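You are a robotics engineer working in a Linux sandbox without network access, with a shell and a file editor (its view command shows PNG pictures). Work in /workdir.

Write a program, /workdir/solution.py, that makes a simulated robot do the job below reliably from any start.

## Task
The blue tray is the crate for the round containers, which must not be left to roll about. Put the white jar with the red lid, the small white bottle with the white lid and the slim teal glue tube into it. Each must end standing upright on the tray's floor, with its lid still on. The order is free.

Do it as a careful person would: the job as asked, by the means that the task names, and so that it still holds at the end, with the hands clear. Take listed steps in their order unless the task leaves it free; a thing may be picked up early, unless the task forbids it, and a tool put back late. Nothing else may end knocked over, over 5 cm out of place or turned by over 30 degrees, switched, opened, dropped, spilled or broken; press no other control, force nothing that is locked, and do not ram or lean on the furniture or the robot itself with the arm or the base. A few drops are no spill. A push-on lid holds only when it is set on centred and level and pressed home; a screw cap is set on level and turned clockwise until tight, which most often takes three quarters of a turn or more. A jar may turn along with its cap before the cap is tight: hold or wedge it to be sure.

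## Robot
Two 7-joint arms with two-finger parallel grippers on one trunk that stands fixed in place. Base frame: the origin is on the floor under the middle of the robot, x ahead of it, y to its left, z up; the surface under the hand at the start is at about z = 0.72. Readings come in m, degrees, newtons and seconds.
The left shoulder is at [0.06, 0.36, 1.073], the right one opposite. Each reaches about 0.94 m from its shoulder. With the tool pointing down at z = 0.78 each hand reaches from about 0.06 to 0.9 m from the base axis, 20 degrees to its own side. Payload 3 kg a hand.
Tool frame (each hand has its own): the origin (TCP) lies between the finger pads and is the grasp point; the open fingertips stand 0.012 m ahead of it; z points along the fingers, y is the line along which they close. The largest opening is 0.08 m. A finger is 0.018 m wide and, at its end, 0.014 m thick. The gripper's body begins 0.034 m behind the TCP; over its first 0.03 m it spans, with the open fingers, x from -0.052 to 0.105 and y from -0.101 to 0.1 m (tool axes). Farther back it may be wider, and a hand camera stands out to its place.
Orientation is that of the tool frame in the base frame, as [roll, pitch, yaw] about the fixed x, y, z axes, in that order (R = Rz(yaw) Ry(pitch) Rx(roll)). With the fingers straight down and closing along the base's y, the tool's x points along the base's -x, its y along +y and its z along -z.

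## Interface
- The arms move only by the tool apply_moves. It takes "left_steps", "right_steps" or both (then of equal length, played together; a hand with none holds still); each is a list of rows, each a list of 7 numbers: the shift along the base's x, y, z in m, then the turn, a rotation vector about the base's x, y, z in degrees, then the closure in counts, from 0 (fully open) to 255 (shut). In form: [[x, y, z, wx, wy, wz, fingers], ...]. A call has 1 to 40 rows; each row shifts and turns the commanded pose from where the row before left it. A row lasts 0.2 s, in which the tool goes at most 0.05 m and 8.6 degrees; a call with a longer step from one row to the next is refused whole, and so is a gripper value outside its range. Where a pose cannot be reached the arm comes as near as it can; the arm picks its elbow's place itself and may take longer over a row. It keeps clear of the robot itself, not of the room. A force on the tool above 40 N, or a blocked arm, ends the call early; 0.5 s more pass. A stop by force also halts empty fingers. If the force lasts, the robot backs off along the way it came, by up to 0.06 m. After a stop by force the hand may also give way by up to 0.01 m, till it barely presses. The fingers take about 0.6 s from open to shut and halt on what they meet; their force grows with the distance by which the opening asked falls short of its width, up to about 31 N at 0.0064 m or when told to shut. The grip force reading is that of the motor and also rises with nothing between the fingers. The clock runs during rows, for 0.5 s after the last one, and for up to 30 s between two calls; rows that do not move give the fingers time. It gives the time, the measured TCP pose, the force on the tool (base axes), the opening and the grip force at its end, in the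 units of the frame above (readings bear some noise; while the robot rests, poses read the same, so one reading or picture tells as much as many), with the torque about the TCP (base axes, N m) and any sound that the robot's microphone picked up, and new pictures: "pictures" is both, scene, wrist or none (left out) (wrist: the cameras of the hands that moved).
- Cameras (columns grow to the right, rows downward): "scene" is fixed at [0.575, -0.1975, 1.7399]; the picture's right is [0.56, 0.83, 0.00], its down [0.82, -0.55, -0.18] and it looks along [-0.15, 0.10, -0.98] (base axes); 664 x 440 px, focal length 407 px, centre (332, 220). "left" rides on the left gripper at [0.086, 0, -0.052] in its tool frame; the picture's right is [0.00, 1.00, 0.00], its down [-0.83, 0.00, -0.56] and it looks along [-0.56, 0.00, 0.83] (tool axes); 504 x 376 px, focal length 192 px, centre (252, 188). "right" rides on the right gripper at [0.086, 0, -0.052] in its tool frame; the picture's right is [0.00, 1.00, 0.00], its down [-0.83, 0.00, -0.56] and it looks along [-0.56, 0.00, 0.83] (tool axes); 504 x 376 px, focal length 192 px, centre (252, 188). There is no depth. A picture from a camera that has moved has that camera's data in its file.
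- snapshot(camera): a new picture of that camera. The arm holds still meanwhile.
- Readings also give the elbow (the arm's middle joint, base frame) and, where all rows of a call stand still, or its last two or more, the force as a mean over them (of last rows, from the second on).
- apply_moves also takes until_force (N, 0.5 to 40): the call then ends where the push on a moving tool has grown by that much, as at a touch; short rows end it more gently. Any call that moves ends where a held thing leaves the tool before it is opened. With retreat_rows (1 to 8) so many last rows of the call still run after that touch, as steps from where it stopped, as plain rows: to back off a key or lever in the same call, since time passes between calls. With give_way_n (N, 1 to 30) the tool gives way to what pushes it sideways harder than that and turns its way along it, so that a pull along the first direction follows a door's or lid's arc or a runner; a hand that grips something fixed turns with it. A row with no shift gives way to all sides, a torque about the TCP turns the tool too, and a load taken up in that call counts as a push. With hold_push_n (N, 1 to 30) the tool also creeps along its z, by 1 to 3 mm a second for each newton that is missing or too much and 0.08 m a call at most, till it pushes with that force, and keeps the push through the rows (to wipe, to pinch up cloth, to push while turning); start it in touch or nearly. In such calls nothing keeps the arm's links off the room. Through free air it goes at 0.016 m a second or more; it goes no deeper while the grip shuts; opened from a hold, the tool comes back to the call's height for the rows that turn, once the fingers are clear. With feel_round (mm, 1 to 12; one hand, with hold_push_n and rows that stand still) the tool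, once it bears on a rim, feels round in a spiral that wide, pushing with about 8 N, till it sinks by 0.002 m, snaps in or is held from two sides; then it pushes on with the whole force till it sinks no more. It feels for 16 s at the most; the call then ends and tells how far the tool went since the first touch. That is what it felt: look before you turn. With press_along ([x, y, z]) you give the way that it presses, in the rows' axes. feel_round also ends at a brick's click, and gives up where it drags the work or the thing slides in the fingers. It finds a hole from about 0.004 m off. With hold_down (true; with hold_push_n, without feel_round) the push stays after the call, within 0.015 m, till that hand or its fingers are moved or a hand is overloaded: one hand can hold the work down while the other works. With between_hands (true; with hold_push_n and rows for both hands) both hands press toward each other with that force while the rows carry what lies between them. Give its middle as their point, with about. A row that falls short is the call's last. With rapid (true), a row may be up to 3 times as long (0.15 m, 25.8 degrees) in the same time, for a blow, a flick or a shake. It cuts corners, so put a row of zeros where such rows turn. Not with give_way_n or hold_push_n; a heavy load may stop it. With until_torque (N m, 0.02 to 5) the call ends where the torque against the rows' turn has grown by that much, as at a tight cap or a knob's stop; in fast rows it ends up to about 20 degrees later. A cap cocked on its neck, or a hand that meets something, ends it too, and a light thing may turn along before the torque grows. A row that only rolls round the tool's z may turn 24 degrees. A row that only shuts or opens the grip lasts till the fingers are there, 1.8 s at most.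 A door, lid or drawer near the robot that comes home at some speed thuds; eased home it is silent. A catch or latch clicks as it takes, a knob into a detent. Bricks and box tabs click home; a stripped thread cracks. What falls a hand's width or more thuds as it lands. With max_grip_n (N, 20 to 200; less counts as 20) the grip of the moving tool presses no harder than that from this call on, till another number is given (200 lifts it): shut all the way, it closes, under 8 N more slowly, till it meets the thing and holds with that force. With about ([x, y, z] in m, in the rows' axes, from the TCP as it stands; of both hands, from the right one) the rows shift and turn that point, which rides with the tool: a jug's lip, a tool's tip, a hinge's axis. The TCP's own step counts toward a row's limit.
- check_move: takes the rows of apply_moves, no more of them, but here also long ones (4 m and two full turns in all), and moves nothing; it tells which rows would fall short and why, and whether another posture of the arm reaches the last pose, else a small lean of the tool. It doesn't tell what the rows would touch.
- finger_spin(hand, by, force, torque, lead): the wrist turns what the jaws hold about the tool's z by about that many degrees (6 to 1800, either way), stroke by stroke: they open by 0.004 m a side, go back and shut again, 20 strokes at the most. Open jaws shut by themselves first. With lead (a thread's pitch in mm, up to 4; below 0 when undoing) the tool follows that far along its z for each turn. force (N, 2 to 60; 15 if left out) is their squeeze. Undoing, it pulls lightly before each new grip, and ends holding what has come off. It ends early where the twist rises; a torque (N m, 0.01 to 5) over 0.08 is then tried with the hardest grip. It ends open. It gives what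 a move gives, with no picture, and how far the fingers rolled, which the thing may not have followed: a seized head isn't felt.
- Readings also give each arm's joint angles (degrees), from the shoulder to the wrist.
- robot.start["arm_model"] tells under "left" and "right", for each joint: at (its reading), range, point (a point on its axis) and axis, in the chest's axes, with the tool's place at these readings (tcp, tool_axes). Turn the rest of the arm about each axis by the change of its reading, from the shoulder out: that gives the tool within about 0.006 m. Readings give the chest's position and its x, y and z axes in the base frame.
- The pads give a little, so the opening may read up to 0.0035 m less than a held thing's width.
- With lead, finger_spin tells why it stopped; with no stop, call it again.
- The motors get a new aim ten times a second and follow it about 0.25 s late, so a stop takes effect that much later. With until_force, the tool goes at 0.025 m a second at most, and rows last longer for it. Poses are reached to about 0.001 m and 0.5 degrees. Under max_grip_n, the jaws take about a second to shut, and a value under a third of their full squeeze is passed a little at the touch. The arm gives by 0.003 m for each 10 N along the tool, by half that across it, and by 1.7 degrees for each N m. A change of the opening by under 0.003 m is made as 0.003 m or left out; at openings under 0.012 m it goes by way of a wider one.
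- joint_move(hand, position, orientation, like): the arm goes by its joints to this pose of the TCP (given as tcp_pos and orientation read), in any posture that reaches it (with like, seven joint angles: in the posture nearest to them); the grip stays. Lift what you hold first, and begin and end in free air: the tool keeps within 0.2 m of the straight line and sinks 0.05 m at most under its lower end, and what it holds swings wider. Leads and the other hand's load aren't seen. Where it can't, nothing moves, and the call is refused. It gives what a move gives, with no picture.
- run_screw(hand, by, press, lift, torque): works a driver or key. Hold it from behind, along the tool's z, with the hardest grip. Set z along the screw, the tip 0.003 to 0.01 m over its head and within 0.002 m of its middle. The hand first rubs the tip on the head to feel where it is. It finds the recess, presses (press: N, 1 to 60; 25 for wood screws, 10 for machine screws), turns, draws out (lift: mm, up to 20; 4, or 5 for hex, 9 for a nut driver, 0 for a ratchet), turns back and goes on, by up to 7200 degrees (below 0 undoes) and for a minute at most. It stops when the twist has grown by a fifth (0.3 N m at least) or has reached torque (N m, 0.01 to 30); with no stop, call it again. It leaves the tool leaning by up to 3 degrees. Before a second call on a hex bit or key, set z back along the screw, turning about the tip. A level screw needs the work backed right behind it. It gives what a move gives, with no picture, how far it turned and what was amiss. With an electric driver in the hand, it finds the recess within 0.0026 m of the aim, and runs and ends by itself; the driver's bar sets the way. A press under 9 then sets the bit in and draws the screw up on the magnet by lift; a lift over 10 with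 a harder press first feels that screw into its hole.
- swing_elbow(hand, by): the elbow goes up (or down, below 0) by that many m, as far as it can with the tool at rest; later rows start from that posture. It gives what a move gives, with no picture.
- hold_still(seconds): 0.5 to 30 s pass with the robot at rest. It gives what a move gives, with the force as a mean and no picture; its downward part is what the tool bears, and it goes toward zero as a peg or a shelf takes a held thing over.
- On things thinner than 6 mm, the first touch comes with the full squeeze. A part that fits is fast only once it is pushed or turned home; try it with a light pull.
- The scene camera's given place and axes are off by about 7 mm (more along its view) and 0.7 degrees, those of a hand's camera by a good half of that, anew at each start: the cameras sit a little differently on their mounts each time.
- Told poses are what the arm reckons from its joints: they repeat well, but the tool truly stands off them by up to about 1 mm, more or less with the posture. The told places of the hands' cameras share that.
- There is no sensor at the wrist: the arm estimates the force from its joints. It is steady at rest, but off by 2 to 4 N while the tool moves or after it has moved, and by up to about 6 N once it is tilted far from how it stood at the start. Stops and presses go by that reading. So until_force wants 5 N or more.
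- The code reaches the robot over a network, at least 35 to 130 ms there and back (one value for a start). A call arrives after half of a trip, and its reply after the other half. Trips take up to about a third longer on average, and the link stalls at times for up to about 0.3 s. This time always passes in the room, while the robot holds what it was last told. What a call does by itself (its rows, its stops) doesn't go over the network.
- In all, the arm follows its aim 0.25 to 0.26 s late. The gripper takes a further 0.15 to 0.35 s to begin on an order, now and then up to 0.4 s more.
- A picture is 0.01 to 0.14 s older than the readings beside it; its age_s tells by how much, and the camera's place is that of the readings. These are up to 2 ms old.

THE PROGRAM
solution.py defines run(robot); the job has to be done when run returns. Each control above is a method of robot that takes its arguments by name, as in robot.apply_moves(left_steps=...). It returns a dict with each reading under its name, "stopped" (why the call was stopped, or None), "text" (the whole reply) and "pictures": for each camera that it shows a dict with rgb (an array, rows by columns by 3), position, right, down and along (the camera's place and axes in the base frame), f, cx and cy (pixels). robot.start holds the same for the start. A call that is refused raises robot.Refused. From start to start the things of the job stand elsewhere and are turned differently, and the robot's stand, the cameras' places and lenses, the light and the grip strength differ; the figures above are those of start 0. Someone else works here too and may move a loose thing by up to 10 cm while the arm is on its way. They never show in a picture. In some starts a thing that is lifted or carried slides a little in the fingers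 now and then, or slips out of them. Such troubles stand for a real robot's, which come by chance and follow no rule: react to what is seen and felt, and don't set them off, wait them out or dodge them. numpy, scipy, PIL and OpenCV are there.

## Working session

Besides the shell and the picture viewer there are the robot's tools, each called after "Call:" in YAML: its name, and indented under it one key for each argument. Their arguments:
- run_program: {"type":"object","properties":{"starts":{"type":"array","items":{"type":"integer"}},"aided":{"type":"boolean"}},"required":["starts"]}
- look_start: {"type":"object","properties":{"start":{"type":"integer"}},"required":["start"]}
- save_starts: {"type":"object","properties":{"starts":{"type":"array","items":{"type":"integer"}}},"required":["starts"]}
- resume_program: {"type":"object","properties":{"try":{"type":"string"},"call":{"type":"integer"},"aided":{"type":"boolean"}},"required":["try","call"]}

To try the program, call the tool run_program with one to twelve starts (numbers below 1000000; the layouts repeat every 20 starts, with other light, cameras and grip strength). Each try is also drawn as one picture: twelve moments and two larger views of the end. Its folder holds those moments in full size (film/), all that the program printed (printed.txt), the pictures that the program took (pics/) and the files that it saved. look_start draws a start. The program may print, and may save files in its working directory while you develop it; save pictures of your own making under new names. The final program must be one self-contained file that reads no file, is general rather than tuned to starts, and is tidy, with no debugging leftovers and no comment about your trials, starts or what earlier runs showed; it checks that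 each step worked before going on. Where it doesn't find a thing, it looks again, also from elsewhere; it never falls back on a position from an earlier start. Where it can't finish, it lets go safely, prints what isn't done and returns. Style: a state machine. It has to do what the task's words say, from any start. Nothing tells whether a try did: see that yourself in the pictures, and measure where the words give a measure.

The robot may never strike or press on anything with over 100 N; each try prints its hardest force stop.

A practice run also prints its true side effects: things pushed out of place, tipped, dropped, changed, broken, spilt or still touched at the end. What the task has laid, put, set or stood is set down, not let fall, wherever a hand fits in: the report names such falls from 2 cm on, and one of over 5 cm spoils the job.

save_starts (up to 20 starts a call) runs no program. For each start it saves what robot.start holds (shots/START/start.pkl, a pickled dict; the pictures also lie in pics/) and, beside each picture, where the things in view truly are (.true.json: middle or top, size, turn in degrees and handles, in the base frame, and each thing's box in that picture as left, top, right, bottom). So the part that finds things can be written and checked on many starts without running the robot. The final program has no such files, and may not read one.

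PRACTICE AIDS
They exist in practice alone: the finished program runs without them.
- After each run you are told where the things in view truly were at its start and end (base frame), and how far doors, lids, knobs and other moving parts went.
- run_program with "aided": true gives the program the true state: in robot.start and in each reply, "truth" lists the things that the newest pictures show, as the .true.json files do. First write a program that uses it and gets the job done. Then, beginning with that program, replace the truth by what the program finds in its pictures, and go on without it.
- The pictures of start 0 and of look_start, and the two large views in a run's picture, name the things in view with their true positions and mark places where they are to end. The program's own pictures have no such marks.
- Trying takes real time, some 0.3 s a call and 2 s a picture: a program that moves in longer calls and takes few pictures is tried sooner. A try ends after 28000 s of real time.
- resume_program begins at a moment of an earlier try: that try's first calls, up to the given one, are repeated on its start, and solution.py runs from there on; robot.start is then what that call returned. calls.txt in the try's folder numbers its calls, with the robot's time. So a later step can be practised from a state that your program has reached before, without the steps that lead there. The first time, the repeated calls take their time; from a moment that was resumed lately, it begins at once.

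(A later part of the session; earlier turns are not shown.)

View /workdir/runs/038_start145/film.png

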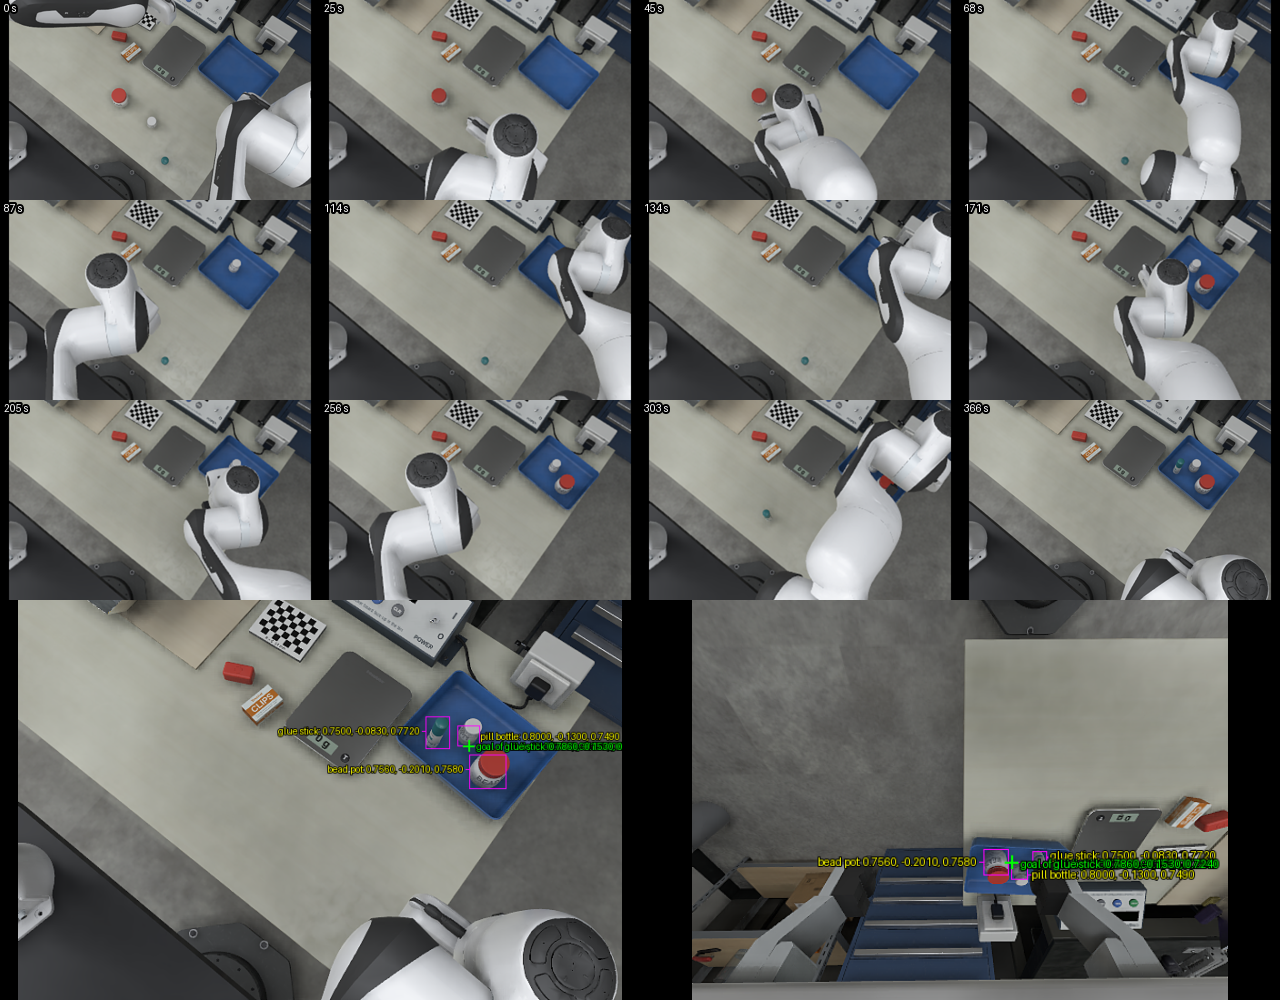

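```bash
cd /workdir && ls runs/038_start145/film runs/038_start145/pics | head -120; sed -n 1,210p runs/038_start145/calls.txt | cut -c1-170 | sed -n 20,110p
```

```text
runs/038_start145/film:
00_0s.png
01_25s.png
02_45s.png
03_68s.png
04_87s.png
05_114s.png
06_134s.png
07_171s.png
08_205s.png
09_256s.png
10_303s.png
11_366s.png

runs/038_start145/pics:
000_left.json
000_left.png
000_right.json
000_right.png
000_scene.json
000_scene.png
004_right.json
004_right.png
006_right.json
006_right.png
009_right.json
009_right.png
011_right.json
011_right.png
014_right.json
014_right.png
017_right.json
017_right.png
020_right.json
020_right.png
024_right.json
024_right.png
026_right.json
026_right.png
031_right.json
031_right.png
035_right.json
035_right.png
038_right.json
038_right.png
051_right.json
051_right.png
053_right.json
053_right.png
056_right.json
056_right.png
058_right.json
058_right.png
063_right.json
063_right.png
065_right.json
065_right.png
070_right.json
070_right.png
074_right.json
074_right.png
076_right.json
076_right.png
079_right.json
079_right.png
091_right.json
091_right.png
093_right.json
093_right.png
096_right.json
096_right.png
099_right.json
099_right.png
102_right.json
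102_right.png
105_right.json
105_right.png
109_right.json
109_right.png
113_right.json
113_right.png
121_right.json
121_right.png
123_right.json
123_right.png
126_right.json
126_right.png
128_right.json
128_right.png
136_right.json
136_right.png
138_right.json
138_right.png
145_right.json
145_right.png
147_right.json
147_right.png
154_right.json
154_right.png
156_right.json
156_right.png
168_right.json
168_right.png
170_right.json
170_right.png
172_right.json
172_right.png
174_right.json
174_right.png
183_right.json
183_right.png
185_right.json
185_right.png
192_right.json
192_right.png
194_right.json
194_right.png
205_right.json
205_right.png
208_right.json
20 42.3 s apply_moves
21 45.0 s apply_moves
22 45.9 s apply_moves
23 49.1 s apply_moves
24 50.0 s apply_moves
25 51.6 s apply_moves
26 53.1 s apply_moves
27 54.0 s apply_moves
28 57.4 s apply_moves
29 58.2 s apply_moves
30 59.1 s apply_moves
31 62.7 s apply_moves
32 65.0 s apply_moves
33 66.4 s apply_moves
34 68.1 s apply_moves
35 69.5 s apply_moves
36 71.0 s apply_moves
37 72.2 s apply_moves
38 73.6 s apply_moves
39 74.5 s apply_moves
40 75.7 s apply_moves
41 76.6 s apply_moves
42 81.0 s apply_moves
43 81.8 s apply_moves
44 85.8 s apply_moves
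45 86.6 s apply_moves
46 89.3 s joint_move
47 91.9 s apply_moves
48 93.5 s apply_moves
49 95.0 s apply_moves
50 95.9 s apply_moves
51 98.4 s apply_moves
52 99.2 s apply_moves
53 102.5 s apply_moves
54 103.3 s apply_moves
55 105.3 s apply_moves
56 107.5 s apply_moves
57 108.3 s apply_moves
58 109.4 s apply_moves
59 110.3 s apply_moves
60 114.2 s apply_moves
61 115.1 s apply_moves
62 116.2 s apply_moves
63 120.3 s apply_moves
64 122.5 s apply_moves
65 124.0 s apply_moves
66 125.6 s apply_moves
67 126.8 s apply_moves
68 128.3 s apply_moves
69 129.5 s apply_moves
70 131.4 s apply_moves
71 132.2 s apply_moves
72 133.5 s apply_moves
73 134.3 s apply_moves
74 139.2 s apply_moves
75 140.0 s apply_moves
76 143.9 s apply_moves
77 144.7 s apply_moves
78 147.9 s joint_move
79 149.8 s apply_moves
80 150.6 s apply_moves
81 151.9 s apply_moves
82 152.8 s apply_moves
83 155.4 s apply_moves
84 156.2 s apply_moves
85 159.7 s apply_moves
86 160.5 s apply_moves
87 162.2 s apply_moves
88 163.8 s apply_moves
89 164.7 s apply_moves
90 166.8 s apply_moves
91 167.8 s apply_moves
92 168.7 s apply_moves
93 170.5 s apply_moves
94 171.8 s apply_moves
95 173.5 s apply_moves
96 174.4 s apply_moves
97 175.6 s apply_moves
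98 176.5 s apply_moves
99 181.3 s apply_moves
100 182.1 s apply_moves
101 186.0 s apply_moves
102 186.9 s apply_moves
103 190.3 s joint_move
104 190.5 s check_move
105 190.6 s check_move
106 190.8 s check_move
107 190.9 s check_move
108 193.4 s apply_moves
109 194.2 s apply_moves
110 195.8 s apply_moves
```

```bash
cd /workdir && cat > dev/ends.py <<'EOF'
import glob, cv2, numpy as np
tiles=[]
for d in sorted(glob.glob('runs/037_start*')+glob.glob('runs/038_start*'), key=lambda s:s[-3:]):
    f=sorted(glob.glob(d+'/film/11_*.png'))[0]
    im=cv2.imread(f)
    b,g,r=[im[...,i].astype(float)+4 for i in range(3)]
    m=np.uint8((b/g>1.35)&(r/g<0.75)&(b>70))
    m=cv2.morphologyEx(m,cv2.MORPH_OPEN,np.ones((7,7)))
    red=np.uint8((r/g>1.9)&(r>90))
    n,l,st,c=cv2.connectedComponentsWithStats(cv2.dilate(m,np.ones((15,15))))
    k=1+np.argmax([ (red[l==i].sum()>20)*1e6+st[i,4] for i in range(1,n)])
    cx,cy=int(st[k,0]+st[k,2]/2),int(st[k,1]+st[k,3]/2)
    p=cv2.copyMakeBorder(im,100,100,100,100,cv2.BORDER_CONSTANT)
    t=cv2.resize(p[cy+100-85:cy+100+85,cx+100-85:cx+100+85],(280,280),interpolation=cv2.INTER_CUBIC)
    cv2.putText(t,d[-3:],(4,20),0,0.7,(0,255,255),2)
    tiles.append(t)
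cv2.imwrite('dev/ends20.png',np.vstack([np.hstack(tiles[i:i+5]) for i in range(0,20,5)]))
ims=[cv2.imread(f'runs/038_start145/pics/{n}_right.png') for n in ('099','102','105','109','113','121','123','126')]
cv2.imwrite('dev/drop145.png',cv2.resize(np.vstack([np.hstack(ims[:4]),np.hstack(ims[4:])]),None,fx=0.8,fy=0.8))
EOF
python dev/ends.py
```

```text
Traceback (most recent call last):
  File "/workdir/dev/ends.py", line 11, in <module>
    k=1+np.argmax([ (red[l==i].sum()>20)*1e6+st[i,4] for i in range(1,n)])
        ~~~~~~~~~^^^^^^^^^^^^^^^^^^^^^^^^^^^^^^^^^^^^^^^^^^^^^^^^^^^^^^^^^
ValueError: attempt to get argmax of an empty sequence
```

View /workdir/dev/ends20.png

```text
The path /workdir/dev/ends20.png does not exist. Please provide a valid path.
```

View /workdir/dev/drop145.png

```text
The path /workdir/dev/drop145.png does not exist. Please provide a valid path.
```

```bash
cd /workdir && sed -i 's|m=np.uint8((b/g>1.35)&(r/g<0.75)&(b>70))|m=np.uint8((b/g>1.22)\&(r/g<0.8)\&(b>45))|' dev/ends.py && python dev/ends.py && echo ok
```

```text
ok
```

View /workdir/dev/ends20.png

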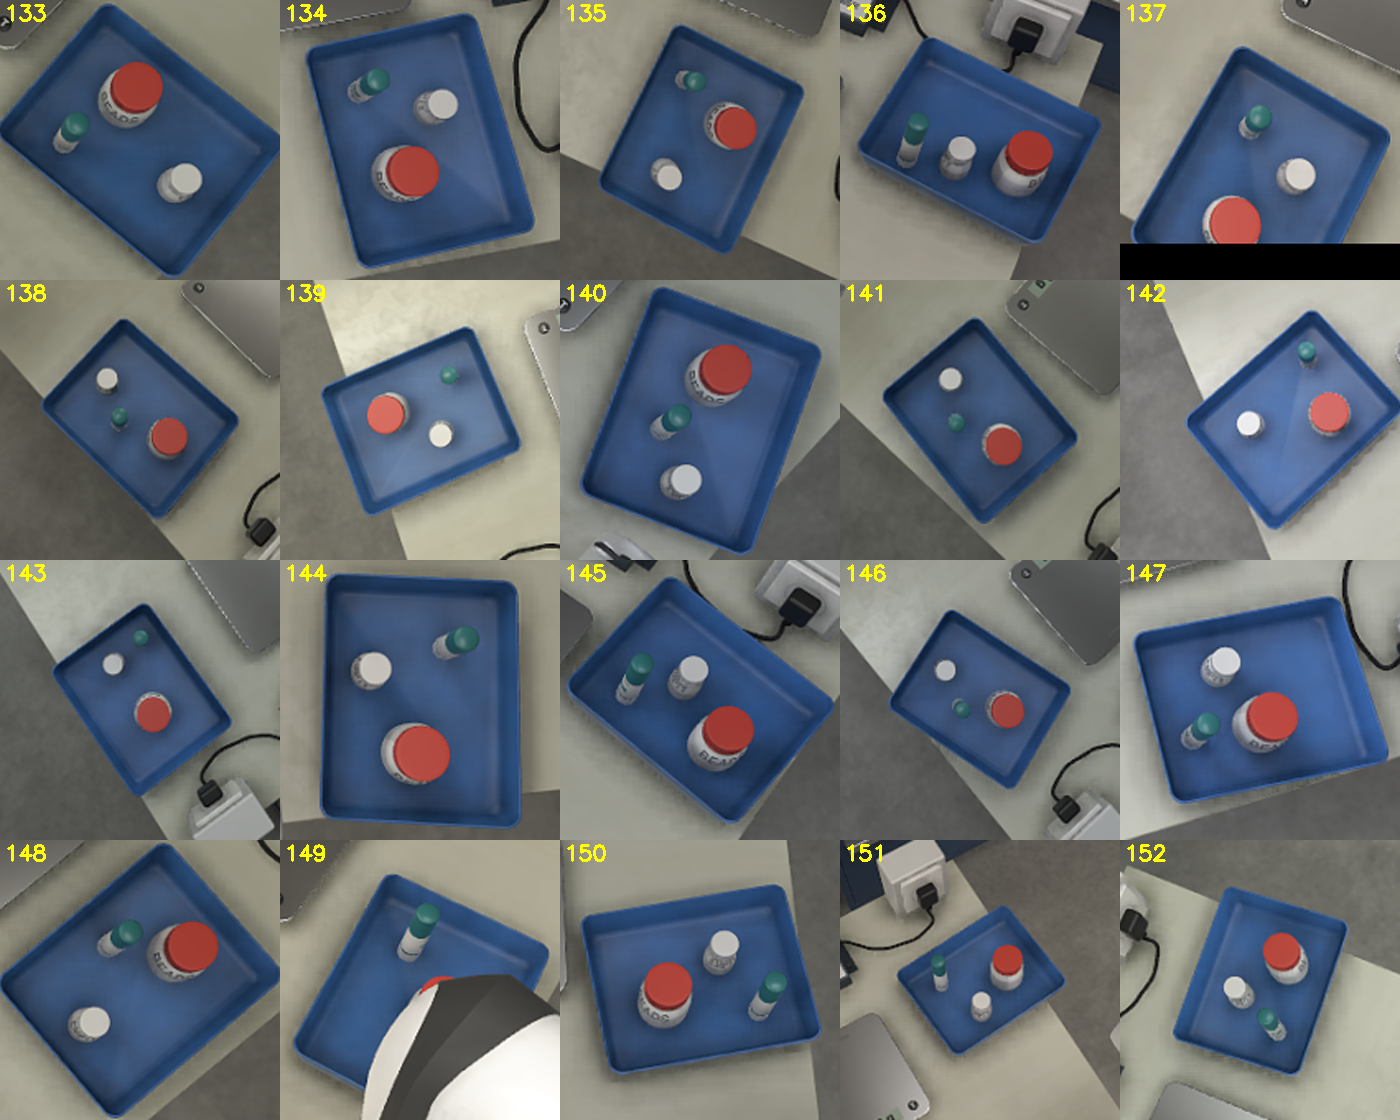

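View /workdir/dev/drop145.png

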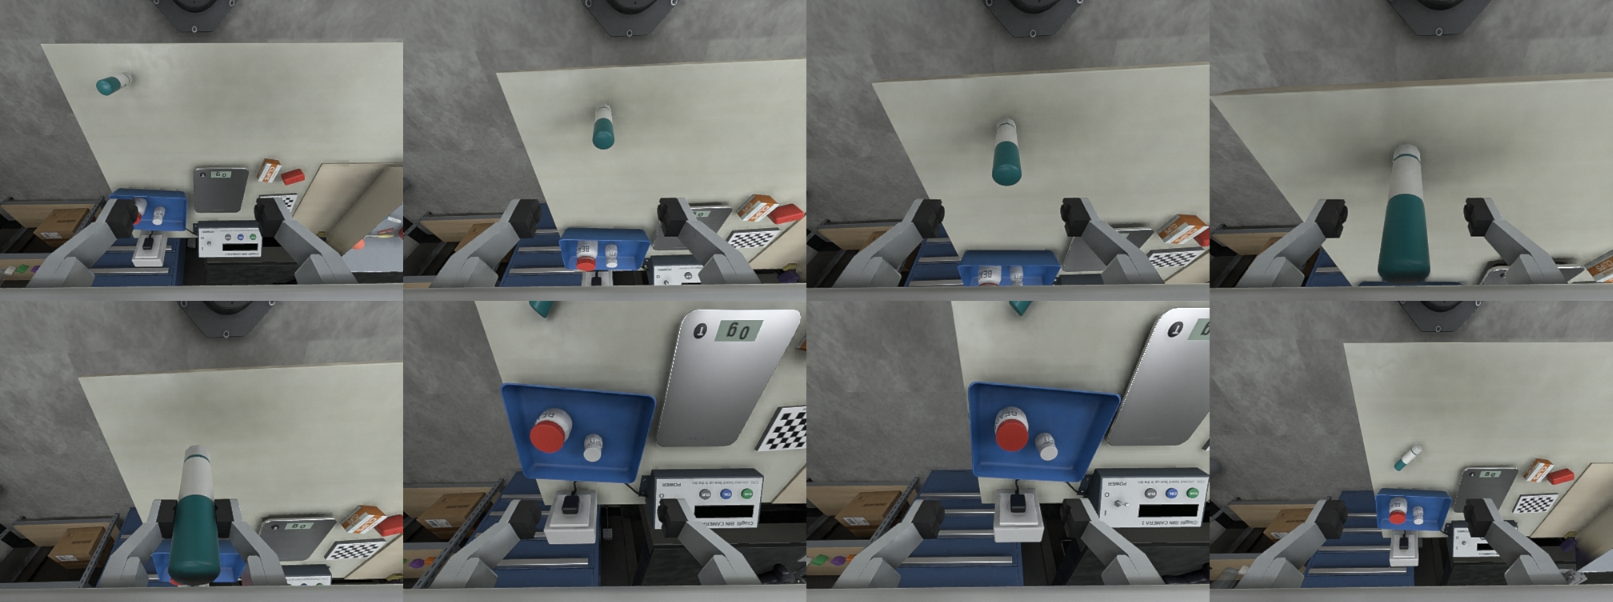

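```bash
cd /workdir && cmp dev/main.py solution.py && cmp solution.py runs/038_start152/solution.py && cmp solution.py runs/037_start133/solution.py && echo "solution.py is the file that ran on 133-152"; grep -nE "open\(|pickle|truth|imread|imwrite|np\.load" solution.py
```

```text
solution.py is the file that ran on 133-152
```

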